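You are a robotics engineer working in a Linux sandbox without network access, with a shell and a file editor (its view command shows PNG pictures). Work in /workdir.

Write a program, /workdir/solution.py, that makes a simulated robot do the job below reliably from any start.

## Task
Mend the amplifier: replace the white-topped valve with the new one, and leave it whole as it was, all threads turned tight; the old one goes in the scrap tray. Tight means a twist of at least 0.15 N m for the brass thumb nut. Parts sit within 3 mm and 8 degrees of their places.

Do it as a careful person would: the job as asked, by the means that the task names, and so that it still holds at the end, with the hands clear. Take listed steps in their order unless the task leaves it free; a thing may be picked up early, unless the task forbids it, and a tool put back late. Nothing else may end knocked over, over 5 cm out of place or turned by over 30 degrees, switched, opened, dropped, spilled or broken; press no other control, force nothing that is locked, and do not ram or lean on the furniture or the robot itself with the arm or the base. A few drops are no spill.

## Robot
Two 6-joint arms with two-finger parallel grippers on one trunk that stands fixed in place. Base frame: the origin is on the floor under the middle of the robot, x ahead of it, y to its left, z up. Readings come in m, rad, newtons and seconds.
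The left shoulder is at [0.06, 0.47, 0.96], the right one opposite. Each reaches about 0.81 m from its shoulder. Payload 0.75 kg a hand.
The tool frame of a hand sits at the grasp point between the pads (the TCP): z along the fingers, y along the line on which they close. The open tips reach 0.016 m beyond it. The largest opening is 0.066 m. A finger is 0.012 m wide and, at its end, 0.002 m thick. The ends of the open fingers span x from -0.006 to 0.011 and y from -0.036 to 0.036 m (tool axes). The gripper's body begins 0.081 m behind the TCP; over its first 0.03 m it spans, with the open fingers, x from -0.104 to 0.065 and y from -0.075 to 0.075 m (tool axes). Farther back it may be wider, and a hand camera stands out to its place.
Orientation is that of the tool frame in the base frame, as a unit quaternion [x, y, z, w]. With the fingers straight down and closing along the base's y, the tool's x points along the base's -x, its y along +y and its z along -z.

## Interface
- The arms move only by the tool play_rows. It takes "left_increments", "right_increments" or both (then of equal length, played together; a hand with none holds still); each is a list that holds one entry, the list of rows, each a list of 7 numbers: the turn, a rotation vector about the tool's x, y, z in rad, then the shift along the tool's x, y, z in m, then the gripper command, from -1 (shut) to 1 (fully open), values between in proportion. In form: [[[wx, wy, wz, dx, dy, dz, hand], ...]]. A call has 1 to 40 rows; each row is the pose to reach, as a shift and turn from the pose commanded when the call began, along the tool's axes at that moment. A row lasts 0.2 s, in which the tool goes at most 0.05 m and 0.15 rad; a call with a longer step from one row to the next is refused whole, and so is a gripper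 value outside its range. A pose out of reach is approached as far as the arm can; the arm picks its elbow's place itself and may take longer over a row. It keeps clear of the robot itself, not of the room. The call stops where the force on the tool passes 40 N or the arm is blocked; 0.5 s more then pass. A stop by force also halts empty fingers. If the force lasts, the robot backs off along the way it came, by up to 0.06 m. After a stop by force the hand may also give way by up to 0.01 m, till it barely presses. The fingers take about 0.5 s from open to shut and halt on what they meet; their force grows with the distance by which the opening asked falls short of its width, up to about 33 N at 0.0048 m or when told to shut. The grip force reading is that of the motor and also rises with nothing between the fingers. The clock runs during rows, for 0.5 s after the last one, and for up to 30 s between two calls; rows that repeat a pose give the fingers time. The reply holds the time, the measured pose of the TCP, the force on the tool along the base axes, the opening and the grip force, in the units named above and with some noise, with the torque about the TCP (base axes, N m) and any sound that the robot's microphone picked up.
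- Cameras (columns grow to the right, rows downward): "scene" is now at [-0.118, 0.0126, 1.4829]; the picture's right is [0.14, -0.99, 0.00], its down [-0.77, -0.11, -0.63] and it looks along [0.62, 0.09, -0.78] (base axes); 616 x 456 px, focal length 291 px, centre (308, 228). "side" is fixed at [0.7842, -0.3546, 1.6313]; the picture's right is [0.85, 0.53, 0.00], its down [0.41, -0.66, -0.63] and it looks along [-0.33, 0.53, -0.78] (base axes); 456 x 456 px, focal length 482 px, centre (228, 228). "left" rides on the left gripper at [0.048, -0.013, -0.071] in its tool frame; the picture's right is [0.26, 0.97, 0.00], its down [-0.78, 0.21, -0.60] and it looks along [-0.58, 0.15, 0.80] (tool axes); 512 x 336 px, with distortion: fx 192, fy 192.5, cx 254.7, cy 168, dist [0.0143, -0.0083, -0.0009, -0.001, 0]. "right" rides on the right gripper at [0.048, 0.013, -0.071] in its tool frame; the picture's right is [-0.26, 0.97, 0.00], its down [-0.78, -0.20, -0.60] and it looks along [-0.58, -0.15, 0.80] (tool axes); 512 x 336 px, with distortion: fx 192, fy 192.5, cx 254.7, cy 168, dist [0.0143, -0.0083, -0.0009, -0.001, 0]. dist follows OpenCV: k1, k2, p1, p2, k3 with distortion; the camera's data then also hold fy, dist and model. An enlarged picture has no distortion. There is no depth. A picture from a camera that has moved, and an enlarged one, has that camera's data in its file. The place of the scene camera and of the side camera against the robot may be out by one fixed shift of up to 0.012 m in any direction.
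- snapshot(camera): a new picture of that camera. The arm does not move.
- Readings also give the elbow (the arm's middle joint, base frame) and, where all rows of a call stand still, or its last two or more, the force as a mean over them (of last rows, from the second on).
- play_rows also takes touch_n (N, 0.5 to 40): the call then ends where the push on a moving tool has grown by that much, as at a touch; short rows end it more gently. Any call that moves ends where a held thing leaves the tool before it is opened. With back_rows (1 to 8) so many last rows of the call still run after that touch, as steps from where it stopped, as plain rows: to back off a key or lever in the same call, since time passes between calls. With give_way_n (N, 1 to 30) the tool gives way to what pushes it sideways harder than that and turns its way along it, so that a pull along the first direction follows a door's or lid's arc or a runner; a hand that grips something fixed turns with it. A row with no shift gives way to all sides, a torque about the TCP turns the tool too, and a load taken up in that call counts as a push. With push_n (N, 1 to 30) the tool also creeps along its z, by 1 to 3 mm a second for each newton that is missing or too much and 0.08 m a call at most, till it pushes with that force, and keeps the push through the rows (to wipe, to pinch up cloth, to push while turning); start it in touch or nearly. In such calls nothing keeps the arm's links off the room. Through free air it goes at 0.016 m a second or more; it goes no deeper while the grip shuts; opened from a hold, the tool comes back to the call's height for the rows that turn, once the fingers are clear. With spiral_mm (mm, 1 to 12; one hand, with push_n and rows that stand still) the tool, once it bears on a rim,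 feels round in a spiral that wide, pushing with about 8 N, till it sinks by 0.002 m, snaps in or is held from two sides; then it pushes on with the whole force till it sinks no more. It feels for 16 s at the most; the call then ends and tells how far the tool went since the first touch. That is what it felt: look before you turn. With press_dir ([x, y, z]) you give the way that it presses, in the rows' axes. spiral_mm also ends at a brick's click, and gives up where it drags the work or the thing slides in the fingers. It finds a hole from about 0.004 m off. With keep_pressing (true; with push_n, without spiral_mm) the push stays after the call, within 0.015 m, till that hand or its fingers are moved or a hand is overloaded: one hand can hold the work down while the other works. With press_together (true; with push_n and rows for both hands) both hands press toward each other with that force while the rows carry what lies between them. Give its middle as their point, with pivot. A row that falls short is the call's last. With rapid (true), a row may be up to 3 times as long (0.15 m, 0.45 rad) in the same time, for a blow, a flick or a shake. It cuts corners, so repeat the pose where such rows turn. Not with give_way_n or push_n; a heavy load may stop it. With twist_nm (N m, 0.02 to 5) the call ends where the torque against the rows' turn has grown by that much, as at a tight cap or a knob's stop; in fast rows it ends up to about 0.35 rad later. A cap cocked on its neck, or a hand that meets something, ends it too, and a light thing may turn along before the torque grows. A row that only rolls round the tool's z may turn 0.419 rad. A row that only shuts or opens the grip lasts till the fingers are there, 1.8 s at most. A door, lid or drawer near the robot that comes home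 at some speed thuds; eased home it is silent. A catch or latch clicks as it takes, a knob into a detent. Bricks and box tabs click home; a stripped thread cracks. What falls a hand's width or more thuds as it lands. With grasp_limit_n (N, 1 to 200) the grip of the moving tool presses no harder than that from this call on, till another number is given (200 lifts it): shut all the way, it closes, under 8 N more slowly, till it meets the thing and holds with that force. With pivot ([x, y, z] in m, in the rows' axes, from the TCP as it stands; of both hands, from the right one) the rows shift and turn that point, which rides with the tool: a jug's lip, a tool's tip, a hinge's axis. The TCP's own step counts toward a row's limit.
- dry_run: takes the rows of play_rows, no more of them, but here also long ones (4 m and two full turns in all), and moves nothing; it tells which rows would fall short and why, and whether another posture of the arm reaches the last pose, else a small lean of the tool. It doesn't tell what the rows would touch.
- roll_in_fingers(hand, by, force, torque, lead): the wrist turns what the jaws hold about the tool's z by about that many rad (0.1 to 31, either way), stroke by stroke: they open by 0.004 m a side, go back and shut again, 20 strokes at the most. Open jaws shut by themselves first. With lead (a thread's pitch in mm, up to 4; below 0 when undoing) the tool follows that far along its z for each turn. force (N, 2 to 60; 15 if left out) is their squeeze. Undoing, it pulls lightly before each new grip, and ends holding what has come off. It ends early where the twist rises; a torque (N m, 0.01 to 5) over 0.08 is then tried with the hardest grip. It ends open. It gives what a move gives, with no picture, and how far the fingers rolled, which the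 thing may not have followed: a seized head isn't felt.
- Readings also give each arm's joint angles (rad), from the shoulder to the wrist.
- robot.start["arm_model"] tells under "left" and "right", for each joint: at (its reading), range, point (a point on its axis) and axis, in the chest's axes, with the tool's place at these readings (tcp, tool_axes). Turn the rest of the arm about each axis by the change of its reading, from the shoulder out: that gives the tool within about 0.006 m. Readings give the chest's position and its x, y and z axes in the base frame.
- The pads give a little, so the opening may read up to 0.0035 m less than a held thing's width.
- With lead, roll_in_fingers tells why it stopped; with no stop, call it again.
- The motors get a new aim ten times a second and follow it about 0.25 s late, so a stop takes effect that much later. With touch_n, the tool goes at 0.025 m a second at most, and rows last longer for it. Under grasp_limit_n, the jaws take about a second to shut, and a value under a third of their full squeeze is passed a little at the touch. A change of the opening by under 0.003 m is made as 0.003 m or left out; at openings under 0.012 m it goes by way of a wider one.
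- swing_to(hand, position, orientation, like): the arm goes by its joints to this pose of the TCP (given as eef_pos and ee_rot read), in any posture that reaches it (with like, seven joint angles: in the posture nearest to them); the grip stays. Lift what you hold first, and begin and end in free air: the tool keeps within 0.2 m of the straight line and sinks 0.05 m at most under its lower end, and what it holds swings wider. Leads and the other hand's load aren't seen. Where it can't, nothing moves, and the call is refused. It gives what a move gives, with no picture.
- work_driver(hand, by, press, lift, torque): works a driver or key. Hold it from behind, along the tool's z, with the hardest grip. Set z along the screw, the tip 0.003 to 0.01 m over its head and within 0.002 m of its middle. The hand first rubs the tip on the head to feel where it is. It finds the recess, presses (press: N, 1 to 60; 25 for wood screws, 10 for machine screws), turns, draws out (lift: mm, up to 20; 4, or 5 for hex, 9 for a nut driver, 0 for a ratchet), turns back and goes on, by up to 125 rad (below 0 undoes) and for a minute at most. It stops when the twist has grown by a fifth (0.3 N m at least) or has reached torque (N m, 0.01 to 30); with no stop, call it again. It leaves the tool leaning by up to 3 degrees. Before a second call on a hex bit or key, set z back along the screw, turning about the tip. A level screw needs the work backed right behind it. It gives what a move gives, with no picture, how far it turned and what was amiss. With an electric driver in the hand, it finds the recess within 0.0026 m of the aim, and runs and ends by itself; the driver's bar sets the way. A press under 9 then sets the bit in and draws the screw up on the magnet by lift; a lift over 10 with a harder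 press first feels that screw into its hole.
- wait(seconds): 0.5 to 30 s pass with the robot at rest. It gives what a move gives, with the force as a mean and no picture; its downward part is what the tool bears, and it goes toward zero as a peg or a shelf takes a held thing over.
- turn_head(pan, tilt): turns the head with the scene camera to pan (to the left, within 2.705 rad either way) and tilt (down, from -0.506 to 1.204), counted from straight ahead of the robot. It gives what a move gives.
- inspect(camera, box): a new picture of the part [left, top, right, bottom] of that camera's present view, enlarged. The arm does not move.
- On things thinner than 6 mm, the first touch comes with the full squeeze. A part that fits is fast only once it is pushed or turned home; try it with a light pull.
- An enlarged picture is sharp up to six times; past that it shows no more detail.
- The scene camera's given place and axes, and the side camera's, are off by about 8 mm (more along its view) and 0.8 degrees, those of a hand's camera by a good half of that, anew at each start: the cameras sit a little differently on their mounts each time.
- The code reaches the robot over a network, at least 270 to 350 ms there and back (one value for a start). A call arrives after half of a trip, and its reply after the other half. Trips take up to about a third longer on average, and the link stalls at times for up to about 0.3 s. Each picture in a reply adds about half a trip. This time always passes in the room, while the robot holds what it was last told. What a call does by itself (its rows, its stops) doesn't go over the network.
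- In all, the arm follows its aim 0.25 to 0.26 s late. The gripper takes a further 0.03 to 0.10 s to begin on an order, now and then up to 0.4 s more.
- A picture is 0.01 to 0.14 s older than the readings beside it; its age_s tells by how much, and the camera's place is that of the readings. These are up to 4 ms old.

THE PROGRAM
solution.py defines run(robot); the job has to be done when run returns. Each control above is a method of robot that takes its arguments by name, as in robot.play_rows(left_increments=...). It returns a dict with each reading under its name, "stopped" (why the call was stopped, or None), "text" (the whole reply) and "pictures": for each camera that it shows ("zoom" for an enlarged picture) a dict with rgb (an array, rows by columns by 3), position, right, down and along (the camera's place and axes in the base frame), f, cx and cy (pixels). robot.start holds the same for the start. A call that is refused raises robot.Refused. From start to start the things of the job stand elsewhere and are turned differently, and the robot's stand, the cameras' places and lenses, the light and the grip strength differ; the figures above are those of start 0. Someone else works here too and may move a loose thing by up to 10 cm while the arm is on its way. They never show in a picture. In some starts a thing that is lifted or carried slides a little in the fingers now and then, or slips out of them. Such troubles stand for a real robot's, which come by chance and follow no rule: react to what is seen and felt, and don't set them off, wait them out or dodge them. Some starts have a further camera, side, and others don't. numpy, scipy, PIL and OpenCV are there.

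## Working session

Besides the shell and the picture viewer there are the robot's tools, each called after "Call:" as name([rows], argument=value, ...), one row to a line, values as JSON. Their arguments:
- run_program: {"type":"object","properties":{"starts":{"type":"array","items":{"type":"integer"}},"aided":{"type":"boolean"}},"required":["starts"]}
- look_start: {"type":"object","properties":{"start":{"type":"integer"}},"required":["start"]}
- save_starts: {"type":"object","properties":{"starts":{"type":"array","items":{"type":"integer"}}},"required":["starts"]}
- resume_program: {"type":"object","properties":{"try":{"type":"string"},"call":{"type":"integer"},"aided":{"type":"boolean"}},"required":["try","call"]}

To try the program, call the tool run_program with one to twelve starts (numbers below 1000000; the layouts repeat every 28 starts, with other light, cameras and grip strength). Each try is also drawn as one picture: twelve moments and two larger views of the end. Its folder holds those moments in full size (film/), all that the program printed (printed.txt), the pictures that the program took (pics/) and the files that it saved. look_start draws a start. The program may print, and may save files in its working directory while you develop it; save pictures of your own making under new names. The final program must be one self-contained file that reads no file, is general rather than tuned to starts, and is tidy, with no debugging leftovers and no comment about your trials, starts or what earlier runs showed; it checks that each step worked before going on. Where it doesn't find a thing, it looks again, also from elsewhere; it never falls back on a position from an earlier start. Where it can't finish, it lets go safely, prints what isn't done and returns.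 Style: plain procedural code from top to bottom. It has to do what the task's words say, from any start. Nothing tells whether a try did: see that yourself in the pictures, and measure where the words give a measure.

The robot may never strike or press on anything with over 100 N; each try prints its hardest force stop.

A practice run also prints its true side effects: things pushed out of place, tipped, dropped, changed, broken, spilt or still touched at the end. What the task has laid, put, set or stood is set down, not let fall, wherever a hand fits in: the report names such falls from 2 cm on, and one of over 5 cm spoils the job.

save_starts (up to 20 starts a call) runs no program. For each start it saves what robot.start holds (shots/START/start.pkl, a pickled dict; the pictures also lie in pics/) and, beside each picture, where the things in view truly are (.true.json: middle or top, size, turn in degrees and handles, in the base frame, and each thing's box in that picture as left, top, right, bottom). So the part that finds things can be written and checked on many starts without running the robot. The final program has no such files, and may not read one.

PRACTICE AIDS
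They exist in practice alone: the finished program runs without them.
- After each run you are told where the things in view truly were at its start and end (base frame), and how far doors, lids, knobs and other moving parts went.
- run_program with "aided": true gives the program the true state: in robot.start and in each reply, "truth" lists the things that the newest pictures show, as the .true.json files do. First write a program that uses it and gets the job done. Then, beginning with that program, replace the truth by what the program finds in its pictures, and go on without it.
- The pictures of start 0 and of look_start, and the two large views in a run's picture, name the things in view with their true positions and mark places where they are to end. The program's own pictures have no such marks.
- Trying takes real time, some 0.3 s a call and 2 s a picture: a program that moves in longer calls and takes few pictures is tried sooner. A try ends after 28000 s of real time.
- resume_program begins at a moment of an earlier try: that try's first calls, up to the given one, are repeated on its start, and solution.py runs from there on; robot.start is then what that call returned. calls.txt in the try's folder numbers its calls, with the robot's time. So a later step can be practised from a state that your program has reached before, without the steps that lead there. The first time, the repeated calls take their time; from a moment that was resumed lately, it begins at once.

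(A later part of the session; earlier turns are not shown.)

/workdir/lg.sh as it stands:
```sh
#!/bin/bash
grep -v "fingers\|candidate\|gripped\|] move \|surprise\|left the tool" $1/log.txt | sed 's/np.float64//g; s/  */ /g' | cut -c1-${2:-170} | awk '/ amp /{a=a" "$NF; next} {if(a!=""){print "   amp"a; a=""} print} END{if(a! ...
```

```bash
cd /workdir; ./lg.sh runs/028_start0 190 | grep -v "CHECKPOINT\|amp 0" | sed "s/'valve', //g" | awk 'NR>8' | sed -n '1,400p' | grep -v "comes along\|chose" | cut -c1-175 | sed -n '18,135p'
```

```text
[232 t469] STEP scrap the old valve
[235 t475] hold old valve 0.85 [ 0.1 -0. -0.2 -0. -0. -0. ] at [12.5 -0.4 67.5] [-0.145 -0. -0.989]
[239 t484] sight old valve 0.58 [ 2.9 -4.4 6. -1.2 1.5 -0.9]
[243 t488] sight old valve 0.6 [ 0. 1. 0.8 -0.6 0.8 1.3]
[246 t492] sight old valve 0.64 [ 0.5 1.1 -0.4 -0.4 -0.2 -0.9]
[249 t498] took old valve 0.0287
[253 t504] hold old valve 0.59 [-0.5 -0.4 -2.9 -0.2 -1.8 1.6] at [39. 0.6 4.9] [-0.999 -0.029 -0.038]
[257 t515] sight tray 0.57 [ 0.6 -1.1 -1.5 3. -3.2 -0.5]
[258 t515] hold old valve 0.58 [ 0.2 -0. -0.1 -0.3 -0. 0.1] at [39.2 0.6 4.9] [-0.999 -0.031 -0.038]
[264 t524] lags -0.6 0.3 2.0 4.3 [-0.1, -1.5, 10.1]
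[269 t530] sight old valve 0.72 [-3.7 -0.2 -1.1 1.9 1. 0.8]
[270 t530] sight tray 0.72 [ 0.7 -2.8 -0.7 0.9 3.1 0.1]
[270 t530] in tray [ 1. 3. -9.]
[270 t530] STEP fit the new valve
[275 t540] checked new valve 0.82 [ 0.559 -0.111 0.815]
[275 t540] whiteness 0.21
[279 t554] sight new valve 0.74 [ 3.6 -3.3 -3.5 -0.4 0.8 0.1]
[283 t560] sight new valve 0.75 [ 0.3 -0.3 -0.4 0.5 -2.5 0.4]
[290 t570] lags (no touch) -1.0 -1.1 -1.2 -1.5 -0.9
[291 t572] took new valve 0.0296
[293 t573] hold new valve 0.71 [ 1.6 -0.1 -0.7 0.1 0. 2.1] at [36.2 -2.2 18.6] [-0.918 0.093 -0.385]
[301 t592] lags -0.1 -0.9 0.3 2.5 [-1.9, -2.3, 9.1]
[308 t604] sight new valve 0.79 [-1.4 -0.7 0.7 -3.8 0.3 -1.8]
[313 t610] sight new valve 0.72 [-0.1 -0.6 -0.3 2.4 0. -0.1]
[321 t622] lags (no touch) 2.1 2.1 1.8 1.6 2.0
[322 t624] took new valve 0.0272
[324 t625] hold new valve 0.79 [-1. -0.3 -0.1 0.7 -0. 0.4] at [40.4 0.3 7.7] [-1. -0.005 0.002]
[328 t634] hold new valve 0.74 [-0.1 0. 0.3 -0.3 -0.5 0.1] at [40.3 0.4 8.4] [-1. -0.006 -0.007]
[331 t640] sight new valve 0.87 [-3.9 4.2 -3.3 -1. -0.1 0.8]
[334 t644] sight new valve 0.88 [-0. -0.4 -0.9 -0.3 0.5 0.6]
[336 t646] sight new valve 0.79 [ 0.3 -0.2 -0.9 -0. -0.1 0. ]
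[344 t658] took new valve 0.0275
[348 t666] hold new valve 0.82 [ 0.2 0.6 1.3 -2.2 0. 0.4] at [14. 2.1 68.6] [-0.175 -0.039 -0.984]
[358 t680] hold new valve 0.88 [-0. -0. 0.2 0.2 0. -0.1] at [14. 1.9 68.8] [-0.176 -0.036 -0.984]
[358 t680] valve at [-1.4 1.3 22.8 0.4 0.3 -0.2] [([0.43, 0.172, 0.882], -90.0, 0), ([0.43, 0.107, 0.905], 138.0, 1)]
[366 t691] lags -0.9 0.8 0.5 0.8 3.0 [8.7, -7.0, 11.3]
[368 t691] hold new valve 0.9 [ 0.3 -0.1 -0.4 0.3 0.8 -0.1] at [14.9 1.5 68.2] [-0.19 -0.03 -0.981]
[368 t691] valve at [-0.1 -0.5 11.9 0.3 0.1 0. ] [([0.43, 0.172, 0.882], -90.0, 0), ([0.431, 0.105, 0.894], 138.0, 1)]
[373 t696] hold new valve 0.85 [-0.1 0. 0.3 0.1 0.1 -0.2] at [14.9 1.5 68.5] [-0.192 -0.029 -0.981]
[373 t696] valve at [-0.6 -0.5 23.2 0.5 0.1 0.1] [([0.43, 0.172, 0.882], -90.0, 0), ([0.431, 0.105, 0.906], 138.0, 0)]
[386 t714] lags -0.5 0.5 0.7 -0.1 2.0 [5.9, -4.5, 11.0]
[388 t714] hold new valve 0.87 [ 0.1 -0. -0.2 0. 0.4 -0. ] at [15.4 1.4 68.3] [-0.198 -0.028 -0.98 ]
[388 t714] valve at [ 2.4 -1.2 11.4 -0.2 -0.3 -0. ] [([0.43, 0.172, 0.882], -90.0, 0), ([0.433, 0.105, 0.894], 137.0, 0)]
[394 t721] hold new valve 0.89 [-0. -0. 0.1 0.1 0. -0.2] at [15.4 1.2 68.4] [-0.199 -0.025 -0.98 ]
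[394 t721] valve at [ 0.1 -0. 24.3 0.1 0.1 0.2] [([0.43, 0.172, 0.882], -90.0, 0), ([0.431, 0.106, 0.907], 137.0, 0)]
[403 t733] lags (no touch) 0.7 -0.4 0.4 0.7 0.7 0.8
[405 t733] hold new valve 0.91 [ 0.1 -0.1 -0.4 -0.1 -0. -0.3] at [15.5 1.2 68. ] [-0.199 -0.025 -0.98 ]
[405 t733] valve at [-0.3 2.3 8.5 -0.1 0.2 0. ] [([0.43, 0.172, 0.882], -90.0, 0), ([0.431, 0.108, 0.89], 137.0, 1)]
[410 t741] lags 0.5 0.9 0.8 2.9 [0.7, -0.2, 9.1]
[412 t741] hold new valve 0.9 [-0.1 0. 0.3 0.1 0.4 -0.1] at [15.7 1.1 68.3] [-0.205 -0.023 -0.978]
[412 t741] valve at [ 0.2 2.3 0.1 -0.1 0.7 0.1] [([0.43, 0.172, 0.882], -90.0, 0), ([0.431, 0.107, 0.883], 137.0, 1)]
[415 t746] STEP put on the bar
[420 t755] sight bar 0.99 [-1.7 1.3 -3.2 0.4 -0.2 0. ]
[424 t760] sight bar 0.98 [-0.1 -0.1 0.2 -0.1 0.1 -0. ]
[430 t768] lags (no touch) -0.2 -0.1 0.1 1.1 1.4
[431 t770] took bar 0.0367
[433 t772] hold bar 0.94 [-0.1 -1.6 -0.2 1.2 -0.1 -0.3] at [ 2.1 -0.1 10.1] [-0.197 0.017 -0.98 ]
[439 t780] hold bar 0.85 [ 0. 0.1 0.2 0.1 0.1 -0. ] at [ 2.1 0. 10.3] [-0.198 0.019 -0.98 ]
[450 t796] lags 0.3 -0.1 -0.4 -1.0 -0.7 -1.0 -0.6 -0.2 0.8 3.0 [6.0, -1.5, 16.4]
[451 t796] hold bar 0.89 [-0.1 -0. -0. -0. 0.1 0.1] at [ 2. -0. 10.3] [-0.201 0.018 -0.98 ]
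[451 t796] bar [ 1.1 -0.1 -0.9 0.1 -0.1 -0.1]
[453 t800] STEP put on the right nut
[458 t808] sight nut 0.73 [-0.8 -0.1 -4.8 -0.1 0. 0.5]
[465 t818] sight nut 0.59 [-0.2 0.5 0.1 0. 0. 0.4]
[475 t831] lags (no touch) 0.4 0.5 -0.1 0.4 1.0
[476 t833] took nut 0.0224
[478 t835] hold nut 0.47 [ 0.8 -0.8 -0.5 0.4 0.2 -0.2] at [3.5 0.2 6.8] [-0.343 -0.003 -0.939]
[484 t843] hold nut 0.53 [ 0.1 -0. -0.1 -0.2 0.1 -0.6] at [3.5 0.2 6.7] [-0.344 -0.002 -0.939]
[492 t855] lags 1.1 1.4 3.7 [10.3, -14.3, 6.6]
[492 t855] on stud [-0.2 0.9 6.5]
[540 t963] friction 0.028952416355942288
[552 t982] felt [0. 0.03 0.01 0.06 0.04 0.04 0.05 0.02 0.01 0.03 0.03 0. ] 0.0238
[569 t1009] felt [ 0. 0.04 0.01 0.01 -0.01 0.05 0.15 0.2 0.17 0.24 0.25 0.29 0.31 0.3 ] 0.0223
[571 t1012] STEP put on the left nut
[575 t1019] sight nut 0.73 [-0.3 2.6 0.1 0.2 -0.2 0.4]
[578 t1022] sight nut 0.7 [-0.1 -0.1 0.2 0.1 -0.1 -0.9]
[585 t1032] lags (no touch) -0.2 -0.5 -0.2 -0.0 0.1 0.6
[586 t1034] took nut 0.0224
[588 t1036] hold nut 0.71 [ 0.1 0.7 -0.2 0.1 0.2 -0.6] at [2.2 0.2 6. ] [-0.003 0.002 -1. ]
[594 t1043] hold nut 0.67 [ 0. -0. -0. -0.1 0.3 0.2] at [2.3 0.2 6. ] [-0.008 0. -1. ]
[601 t1054] lags -0.5 -0.5 1.8 [5.4, -2.0, 16.7]
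[601 t1054] on stud [-0.1 1.3 5.1]
[645 t1156] friction 0.01792230058086126
[657 t1175] felt [0. 0.01 0.01 0.09 0.01 0.05 0.06 0.04 0.07 0.04 0.04 0.06] 0.0238
[674 t1202] felt [ 0. 0.02 0.04 -0.03 0.04 0.07 0.07 0.21 0.23 0.23 0.24 0.27 0.31 0.36] 0.0233
```

```bash
cd /workdir && ls && wc -l src/*.py && cat src/a_base.py src/b_vision.py
```

```text
ampviews.pkl
ana.py
ba.py
ba2.py
build.py
dev.py
devlib.py
e1.py
e10.py
e2.py
e3.py
e4.py
e5.py
e6.py
e7.py
e8.py
e9.py
eng.py
exp.py
kv.py
lay.pkl
lg.sh
lib0.py
lib1.py
mont.py
mounts.pkl
pics
plot.py
runs
shots
show.py
solution.py
src
src_old
start0
t1.py
t10.py
t11.py
t12.py
t13.py
t14.py
t15.py
t16.py
t17.py
t2.py
t3.py
t4.py
t5.py
t6.py
t7.py
t8.py
t9.py
v
valve_ba.pkl
  241 src/a_base.py
  184 src/b_vision.py
  395 src/c_motion.py
  198 src/d_things.py
  236 src/e_nuts.py
  199 src/f_valves.py
   61 src/g_run.py
 1514 total
"""Replaces the white-topped valve of the amplifier.

The left hand works on the amplifier; the right hand serves the scrap tray and fetches the new valve.
Things are located by fitting outlines of simple shape models to the hand cameras' pictures. Every look
at the amplifier also refines an estimate of the arms' joint errors, so all poses below are true ones.
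Poses are 4x4 matrices, lengths are in metres.
"""
import cv2
import numpy as np
from scipy.spatial import ConvexHull
from scipy.spatial.transform import Rotation

inv, norm = np.linalg.inv, np.linalg.norm
UP = np.array([0.0, 0.0, 1.0])
DOWN = np.diag([-1.0, 1.0, -1.0])
JOINTS = [0, 1, 3, 4, 5, 6]
HOME_JOINTS = (0.8, 0.0, 1.8, 0.0, 1.3, 0.0)
USUAL_SAG = np.array([0, -0.006, -0.002, -0.003, 0, 0])
ROLL_LIMIT = 2.85
WRIST_REACH = 0.57
TRAVEL_HEIGHT = 1.0
FINGER_TIP = 0.016
ROLLING_LEAN = np.radians(5.5)
SHORT_STROKE = np.radians(48)
TOP_GRIP_LEAN = np.radians(10)
WHITE = 0.55
ATTEMPTS = 2

# Heights over the bench top, and places along the bar, in the amplifier's frame (x back, y along the bar).
BENCH_HEIGHT = 0.78
BOARD_TOP = 0.012
CHASSIS_TOP = 0.062
VALVE_SEAT = 0.055
SOCKET_TOP = 0.0718
BAR_TOP = 0.152
STUD_Y = 0.085
SOCKET_Y = 0.032

BAR_THICKNESS = 0.008
NUT_HEIGHT = 0.014
VALVE_LENGTH = 0.094
VALVE_RADIUS = 0.015
TRAY_DEPTH = 0.026
THREAD = 0.006
PITCH = 0.001
TIGHTENING_TORQUE = 0.3
LIGHT_GRIP, FIRM_GRIP, FULL_GRIP = 8, 20, 200

# Colour changes from the outside to the inside of an outline.
RED, YELLOW, BLUE, DULL, BRIGHT, DARK = (1, -1, 0), (1, 1, -2), (0, -1, 1), (0, -1, 0), (1, 1, 1), (-1, -1, -1)

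world = {}


class Trouble(Exception):
    """A step that could not be done."""


# ---------------------------------------------------------------- geometry

def rotation(vector):
    return Rotation.from_rotvec(vector).as_matrix()


def rotation_vector(matrix):
    return Rotation.from_matrix(matrix).as_rotvec()


def frame(position=(0, 0, 0), axes=np.eye(3)):
    pose = np.eye(4)
    pose[:3, :3], pose[:3, 3] = axes, position
    return pose


def spin(angle):
    return frame(axes=rotation(UP * angle))


def apply(pose, points):
    return np.asarray(points, float) @ pose[:3, :3].T + pose[:3, 3]


def raised(pose, height):
    return frame(UP * height) @ pose


def turned_about(pose, vector, centre):
    axes = rotation(vector)
    return frame(centre - axes @ centre, axes) @ pose


def difference(goal, pose):
    """The shift and the turn that take pose to goal."""
    return np.r_[goal[:3, 3] - pose[:3, 3], rotation_vector(goal[:3, :3] @ pose[:3, :3].T)]


def between(start, goal, share):
    step = difference(goal, start) * share
    return frame(start[:3, 3] + step[:3], rotation(step[3:]) @ start[:3, :3])


def unit(vector):
    return np.asarray(vector, float) / max(norm(vector), 1e-12)


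def tilt_between(a, b):
    """The smallest turn that takes direction a to direction b."""
    return unit(np.cross(a, b)) * np.arctan2(norm(np.cross(a, b)), np.dot(a, b))


def backed(pose, distance):
    """A tool pose, drawn back along its fingers."""
    return pose @ frame((0, 0, -distance))


def squared(pose, across):
    """The pose of a round thing, spun about its own z until its y is as near as can be to across."""
    return pose @ spin(heading(across @ pose[:3, :3]) - np.pi / 2)


def heading(direction):
    return np.arctan2(direction[1], direction[0])


def wrap(angle):
    return (angle + np.pi) % (2 * np.pi) - np.pi


def on_amplifier(x=0.0, y=0.0, z=0.0):
    return world["amplifier"] @ frame((x, y, z))


# ---------------------------------------------------------------- shape models

def part(points, cue=None, solid=True, weight=1.0, above=-np.inf):
    """A convex piece of a model. Solid pieces hide others; weight 0 leaves its own outline unused."""
    points = np.array(points, float)
    return {"points": points, "cue": np.zeros(3) if cue is None else unit(cue), "weight": weight, "above": above,
            "faces": np.unique(ConvexHull(points).equations.round(6), axis=0) if solid else None}


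def lathe(profile, x=0.0, y=0.0):
    angles = np.arange(40) * 2 * np.pi / 40
    return np.vstack([np.c_[x + r * np.cos(angles), y + r * np.sin(angles), np.full(40, z)] for r, z in profile])


def slab(xs, ys, zs, radius=0.0):
    (x0, x1), (y0, y1) = sorted(xs), sorted(ys)
    corners = [(x1 - radius, y1 - radius), (x0 + radius, y1 - radius),
               (x0 + radius, y0 + radius), (x1 - radius, y0 + radius)]
    arc = np.linspace(0, np.pi / 2, 6 if radius else 1)
    return np.array([(x + radius * np.cos(a + k * np.pi / 2), y + radius * np.sin(a + k * np.pi / 2), z)
                     for z in zs for k, (x, y) in enumerate(corners) for a in arc])


def placed(pose, model):
    """The model's pieces, carried into the frame in which pose is given."""
    return [dict(p, points=apply(pose, p["points"]), faces=None if p["faces"] is None else p["faces"] @ inv(pose))
            for p in model]


def screens(model):
    return [dict(p, weight=0) for p in model if p["faces"] is not None]


def marks(model, cues):
    """The model with the colour changes that make a thing stand out in a search; None leaves a piece out."""
    return [dict(p, cue=unit(cue or BRIGHT), weight=float(cue is not None)) for p, cue in zip(model, cues)]


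def finger_tips(opening):
    sections = [((-0.0013, 0.0086), (0.0, 0.0018), FINGER_TIP), ((-0.0154, 0.0166), (0.0038, 0.0194), -0.024)]
    return [part([(x, side * (opening / 2 + y), z) for xs, ys, z in sections for x in xs for y in ys],
                 DARK, above=-0.023) for side in (-1, 1)]


def whole_fingers(opening):
    sections = [((-0.0015, 0.009), (0.0, 0.002), FINGER_TIP), ((-0.028, 0.03), (0.005, 0.05), -0.055)]
    return [part([(x, side * (opening / 2 + y), z) for xs, ys, z in sections for x in xs for y in ys], weight=0)
            for side in (-1, 1)]


def hand_points(opening):
    """Points over the fingers' outsides, the gripper's body and the wrist, in the tool's frame."""
    fingers = [(0.0035 + x * (0.005 + 0.28 * back), side * (opening / 2 + 0.002 + 0.44 * back), FINGER_TIP - back)
               for back in np.arange(0, 0.1, 0.01) for x in (-1, 0, 1) for side in (-1, 1)]
    body = np.mgrid[-0.104:0.065:12j, -0.075:0.075:11j, -0.081:-0.12:2j].reshape(3, -1).T
    return np.vstack([fingers, body, lathe([(0.02, -0.065)], 0.048)[::4], lathe([(0.06, -0.16), (0.06, -0.2)])[::3]])


# The origins of nut, bar and tray lie in the middle of their tops, a valve's at the end of its spigot.
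NUT = [part(lathe([(0.01205, 0)]), solid=False, weight=2),
       part(lathe([(0.00324, 0)]), solid=False, weight=2),
       part(lathe([(0.0123, -0.0005), (0.0123, -0.011)]), YELLOW, weight=0.2)]
BAR = [part(slab((-0.019, 0.019), (-0.098, 0.098), (-BAR_THICKNESS, 0), 0.006), RED),
       *(part(lathe([(0.0133, 0)], 0, y), (-1, 1, 0), solid=False) for y in (-SOCKET_Y, SOCKET_Y))]
VALVE = [part(lathe([(0.0156, 0.0129), (0.0156, 0.0277)]), weight=2),
         *(part(lathe([(0.01226, z - 0.0005), (0.01226, z + 0.0005)]), BRIGHT) for z in (0.0338, 0.066)),
         part(lathe([(0.0079, 0.0338), (0.0079, 0.066)]), weight=0.3),
         part(lathe([(0.01424, 0.0706), (0.01424, 0.0802), (0.0136, 0.085), (0.012, 0.0889), (0.0097, 0.0914),
                     (0.003, 0.094)])),
         part(lathe([(0.002, 0), (0.0037, 0.003), (0.0037, 0.0129)]), weight=0.3)]
TRAY = [part(slab((-0.065, 0.065), (-0.0375, 0.0375), [0], 0.006), solid=False),
        part(slab((-0.062, 0.062), (-0.0345, 0.0345), [0], 0.003), solid=False, weight=0.5),
        part(slab((-0.065, 0.065), (-0.0375, 0.0375), (-0.03, 0), 0.006), YELLOW, solid=False)]
CHASSIS = [part(slab((-0.0352, 0.1143), (-0.125, 0.125), [CHASSIS_TOP]), solid=False),
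           part(lathe([(0.0137, 0.1098)], 0.0845), BRIGHT, solid=False, weight=0.5),
           part(lathe([(0.0137, 0.109), (0.0137, CHASSIS_TOP)], 0.0845), weight=0),
           part(slab((0.065, 0.095), (0.04, 0.11), [0.1213]), solid=False, weight=0.5),
           part(slab((0.065, 0.095), (-0.04, -0.11), [0.1213]), solid=False, weight=0.5),
           *(part(slab((0.055, 0.105), (side * 0.04, side * 0.11), (CHASSIS_TOP, 0.12)), weight=0) for side in (-1, 1)),
           *(part(lathe([(0.0179, CHASSIS_TOP), (0.0179, SOCKET_TOP)], 0, y), BRIGHT) for y in (-SOCKET_Y, SOCKET_Y))]
POSTS = [part(lathe(profile, 0, y), solid=len(profile) > 1, weight=weight) for y in (-STUD_Y, STUD_Y)
         for profile, weight in (([(0.005, CHASSIS_TOP), (0.005, BAR_TOP - BAR_THICKNESS)], 1),
                                 ([(0.003, BAR_TOP - BAR_THICKNESS), (0.003, 0.1575), (0.002, 0.1588)], 1),
                                 ([(0.0019, 0.159)], 1))]

# Boxes that the hands keep out of, as lowest and highest corners in the amplifier's frame.
KEEP_OUT = [((-1, -1, -1), (1, 1, -0.003)),                     # the bench
            ((-0.08, -0.28, -1), (0.14, 0.26, BOARD_TOP - 0.003)),
            ((0.063, -0.237, -1), (0.107, -0.193, 0.026)),      # the board's valve stand
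            ((-0.05, -0.1, -1), (0.0, 0.1, 0.045)),             # the knobs
            ((-0.035, -0.125, -1), (0.115, 0.125, CHASSIS_TOP - 0.003)),
            ((0.055, -0.11, -1), (0.105, 0.11, 0.122)),         # the transformers
            ((-0.016, -0.09, -1), (0.016, 0.09, 0.16)),         # the valves and posts
            ((0.15, -0.17, -1), (1, 1, 0.1)),                   # whatever stands behind the board
            ((-0.06, 0.285, -1), (1, 1, 0.27))]                 # or to its left


def amplifier_model():
    """The amplifier with the parts that are on it now."""
    model = CHASSIS + POSTS
    for side in world["valves"]:
        model += screens(placed(frame((0, side * SOCKET_Y, VALVE_SEAT)), VALVE))
    if world["bar on"]:
        model += placed(frame((0, 0, BAR_TOP)), BAR)
    for side in world["nuts"]:
        model += placed(frame((0, side * STUD_Y, BAR_TOP + NUT_HEIGHT)), NUT)
    return model


# ---------------------------------------------------------------- fitting models to pictures

def project(camera, points):
    local = apply(inv(camera["pose"]), points)
    return local[..., :2] / np.maximum(local[..., 2:], 1e-3) * camera["f"] + camera["centre"]


def sample(image, pixels):
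    pixels = pixels.astype(np.float32)
    return cv2.remap(image, pixels[..., 0], pixels[..., 1], cv2.INTER_LINEAR, borderMode=cv2.BORDER_REPLICATE)


def hidden(camera, points, pieces):
    """Which of the points lie behind one of the solid pieces."""
    eye = camera["pose"][:3, 3]
    rays = points - eye
    last = 1 - 0.002 / norm(rays, axis=1)
    result = np.zeros(len(points), bool)
    for faces in (p["faces"] for p in pieces if p["faces"] is not None):
        rate = rays @ faces[:, :3].T
        crossing = (0.0007 - faces[:, 3] - faces[:, :3] @ eye) / np.where(np.abs(rate) < 1e-12, 1e-12, rate)
        enter = np.where(rate < 0, crossing, 0).max(axis=1).clip(0)
        result |= enter < np.minimum(np.where(rate >= 0, crossing, 1).min(axis=1), last)
    return result


def outline(camera, pose, model, step=4.0):
    """Visible outline points of a model: world places, outward normals in the picture, cues and weights."""
    height, width = camera["image"].shape[:2]
    pieces, rows = placed(pose, model), [np.zeros((0, 9))]
    for piece in pieces:
        corners = piece["points"]
        depth = apply(inv(camera["pose"]), corners)[:, 2]
        if not piece["weight"] or depth.min() < 0.004:
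            continue
        pixels = project(camera, corners)
        hull = cv2.convexHull(pixels.astype(np.float32), returnPoints=False)[:, 0]
        sides = pixels[np.roll(hull, -1)] - pixels[hull]
        lengths = norm(sides, axis=1) + 1e-9
        run_up = np.r_[0, np.cumsum(lengths)]
        stations = np.arange(step / 2, run_up[-1], step)
        k = np.searchsorted(run_up, stations) - 1
        a, b, share = hull[k], np.roll(hull, -1)[k], (stations - run_up[k]) / lengths[k]
        share = share * depth[a] / (share * depth[a] + (1 - share) * depth[b])
        points = corners[a] + (corners[b] - corners[a]) * share[:, None]
        spots = project(camera, points)
        keep = (spots > 3).all(axis=1) & (spots < (width - 4, height - 4)).all(axis=1)
        keep &= apply(inv(pose), points)[:, 2] > piece["above"]
        keep[keep] = ~hidden(camera, points[keep], [p for p in pieces if p is not piece] + camera["screens"])
        normals = np.c_[sides[k, 1], -sides[k, 0]] / lengths[k, None]
        rows.append(np.c_[points, normals, np.tile(np.r_[piece["cue"], piece["weight"]], (len(k), 1))][keep])
    rows = np.vstack(rows)
    return rows[:, :3], rows[:, 3:5], rows[:, 5:8], rows[:, 8]


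def contrast(change, cues):
    return np.where(cues.any(axis=1)[:, None], np.einsum("nsc,nc->ns", change, cues), norm(change, axis=2))


def find_edges(camera, pixels, normals, cues, reach):
    """For each outline point, how far along its normal the picture's edge lies, and how clear it is."""
    steps = np.arange(-reach - 1.5, reach + 1.6, 0.5)
    along = np.c_[-normals[:, 1], normals[:, 0]]
    profile = sum(sample(camera["image"], (pixels + k * along)[:, None] + steps[:, None] * normals[:, None])
                  for k in (-1.2, 0, 1.2)) / 3
    edge = contrast(profile[:, :-4] - profile[:, 4:], cues)
    before, middle, after, steps = edge[:, :-2], edge[:, 1:-1], edge[:, 2:], steps[3:-3]
    peaks = (middle >= before) & (middle > after)
    best = (peaks * np.sqrt(middle.clip(0)) * np.exp(-0.5 * (steps / reach) ** 2)).argmax(axis=1)
    a, b, c, found = (values[np.arange(len(best)), best] for values in (before, middle, after, peaks))
    offset = steps[best] + 0.25 * np.clip((a - c) / np.minimum(a - 2 * b + c, -1e-6), -1, 1)
    return offset, np.clip((b - 3) / 15, 0, 1) * found


def fit(cameras, pose, model, spread, about=(0, 0, 0), reaches=(10, 7, 5, 3, 2, 2)):
    """Moves a model onto the pictures' edges, held to its first pose by spread (3 shifts and 3 turns).

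    Returns the pose and the share of the outline that lies on an edge.
    """
    first, prior, quality = pose, np.diag(np.asarray(spread, float) ** -2), 0.0
    for reach in reaches:
        views = []
        for camera in cameras:
            points, normals, cues, weights = outline(camera, pose, model)
            if len(points) >= 12:
                pixels = project(camera, points)
                offset, clarity = find_edges(camera, pixels, normals, cues, reach)
                views.append((camera, apply(inv(pose), points), normals, pixels + offset[:, None] * normals,
                              clarity, weights))
        if not views:
            return first, 0.0
        for round_ in range(5):
            centre = apply(pose, about)
            matrix, vector, hits = prior.copy(), prior @ difference(first @ frame(about), pose @ frame(about)), []
            for camera, local, normals, targets, clarity, weights in views:
                points = apply(pose, local)
                seen = apply(inv(camera["pose"]), points)
                error = ((targets - project(camera, points)) * normals).sum(axis=1)
                slope = np.c_[normals, -(normals * seen[:, :2]).sum(axis=1) / seen[:, 2]] * camera["f"] / seen[:, 2:]
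                slope = slope @ camera["pose"][:3, :3].T
                jacobian = np.c_[slope, np.cross(points - centre, slope)]
                trust = clarity * weights / (1 + (error / max(0.5, reach * 0.5 * 0.7 ** round_)) ** 2) ** 2
                matrix += jacobian.T @ (jacobian * trust[:, None])
                vector += jacobian.T @ (trust * error)
                hits.append(clarity * (np.abs(error) < 1))
            step = np.linalg.solve(matrix, vector)
            pose, quality = frame(step[:3]) @ turned_about(pose, step[3:], centre), np.concatenate(hits).mean()
    return pose, quality


def slide(camera, pose, model, reach):
    """Shifts a model across the picture, by up to reach pixels, to where it fits best; returns pose and score."""
    points, normals, cues, weights = outline(camera, pose, model, 6.0)
    if len(points) < 8:
        return pose, 0.0
    pixels, image = project(camera, points), cv2.GaussianBlur(camera["image"], (0, 0), 1.5)
    shifts = np.mgrid[-reach:reach + 1:2, -reach:reach + 1:2].reshape(2, -1).T
    change = sample(image, (pixels - 2 * normals)[:, None] + shifts) - sample(image, (pixels + 2 * normals)[:, None] + shifts)
    scores = weights @ np.tanh(contrast(change, cues) / np.where(cues.any(axis=1), 30, 60)[:, None]) / weights.sum()
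    depth = np.median(apply(inv(camera["pose"]), points)[:, 2])
    return frame(camera["pose"][:3, :2] @ shifts[scores.argmax()] * depth / camera["f"]) @ pose, scores.max()


def overhead(camera, centre, size, pixel):
    """The picture, redrawn as if the camera looked straight down, for a level square around centre."""
    count, eye = int(size / pixel), camera["pose"][:3, 3]
    plane = centre + (np.mgrid[:count, :count].T - count // 2) * pixel @ DOWN[:2]
    pixels = project(camera, plane)
    valid = (pixels > 1).all(axis=2) & (pixels < np.array(camera["image"].shape[1::-1]) - 2).all(axis=2)
    valid[valid] = ~hidden(camera, plane[valid], camera["screens"])
    return {"image": sample(camera["image"], pixels), "pose": frame(eye, DOWN), "f": (eye - centre)[2] / pixel,
            "centre": count // 2 + DOWN[:2] @ (eye - centre) / pixel, "screens": [], "valid": valid, "plane": plane}


def edge_field(top, cue):
    """Edge directions as complex numbers. With no cue their angles are doubled, so that both senses agree."""
    down, across = np.gradient(cv2.GaussianBlur(top["image"], (0, 0), 1.2), axis=(0, 1))
    slope = (across + 1j * down) * cv2.erode(top["valid"].astype(np.uint8), np.ones((7, 7), np.uint8))[..., None]
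    if cue.any():
        return slope @ cue / (np.abs(slope @ cue) + 3)
    return (slope ** 2).sum(axis=2) / ((np.abs(slope) ** 2).sum(axis=2) + 12)


def candidates(camera, model, postures, centre, size, count=4, pixel=0.0012):
    """The likeliest poses of a thing that lies, in one of the postures, within a square around centre."""
    top = overhead(camera, np.asarray(centre, float), size, pixel)
    fields = {tuple(p["cue"]): np.fft.fft2(edge_field(top, p["cue"])) for p in model if p["weight"]}
    shape, scores = top["valid"].shape, []
    for posture in postures:
        points, normals, cues, weights = outline(top, frame(centre) @ posture, model, 1.5)
        columns, rows = (np.round(project(top, points)).astype(int) - shape[0] // 2).T
        inward, spectrum = -normals @ (1, 1j), 0
        for cue, field in fields.items():
            kernel = np.zeros(shape, complex)
            np.add.at(kernel, (rows, columns), (cues == cue).all(axis=1) * weights * inward ** (1 if any(cue) else 2))
            spectrum = spectrum + field * np.fft.fft2(kernel).conj()
        scores.append(np.fft.ifft2(spectrum).real / weights.sum())
    best, which, found = np.max(scores, axis=0), np.argmax(scores, axis=0), []
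    for _ in range(count):
        spot = np.unravel_index(best.argmax(), shape)
        if best[spot] > 0.15:
            found.append(frame(top["plane"][spot]) @ postures[which[spot]])
            log('candidate', np.round(best[spot], 2), top["plane"][spot])  #DEV
            DEV['scores'] = DEV.get('scores', []) + [round(float(best[spot]), 2)]  #DEV
        best[norm(top["plane"] - top["plane"][spot], axis=2) < 0.02] = 0
    return found


def colour_at(camera, points):
    return np.median(sample(camera["image"], project(camera, points)[None])[0], axis=0)


def settle(camera, thing, guess, spread):
    """Fits a thing near guess. A valve's slant toward the camera shows little, so several are tried."""
    model, middle = thing["model"], apply(guess, thing["middle"])
    hinge = unit(np.cross(guess[:3, 2], middle - camera["pose"][:3, 3]))
    reach = int(min(0.012 * camera["f"] / norm(middle - camera["pose"][:3, 3]), 40))
    guesses = [guess] + [slide(camera, turned_about(guess, hinge * slant, middle), model, reach)[0]
                         for slant in thing["slants"]]
    pose, quality = max((fit([camera], pose, model, spread, thing["middle"]) for pose in guesses), key=lambda f: f[1])
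    show([camera], pose, model, quality)  #DEV
    return pose, quality
```

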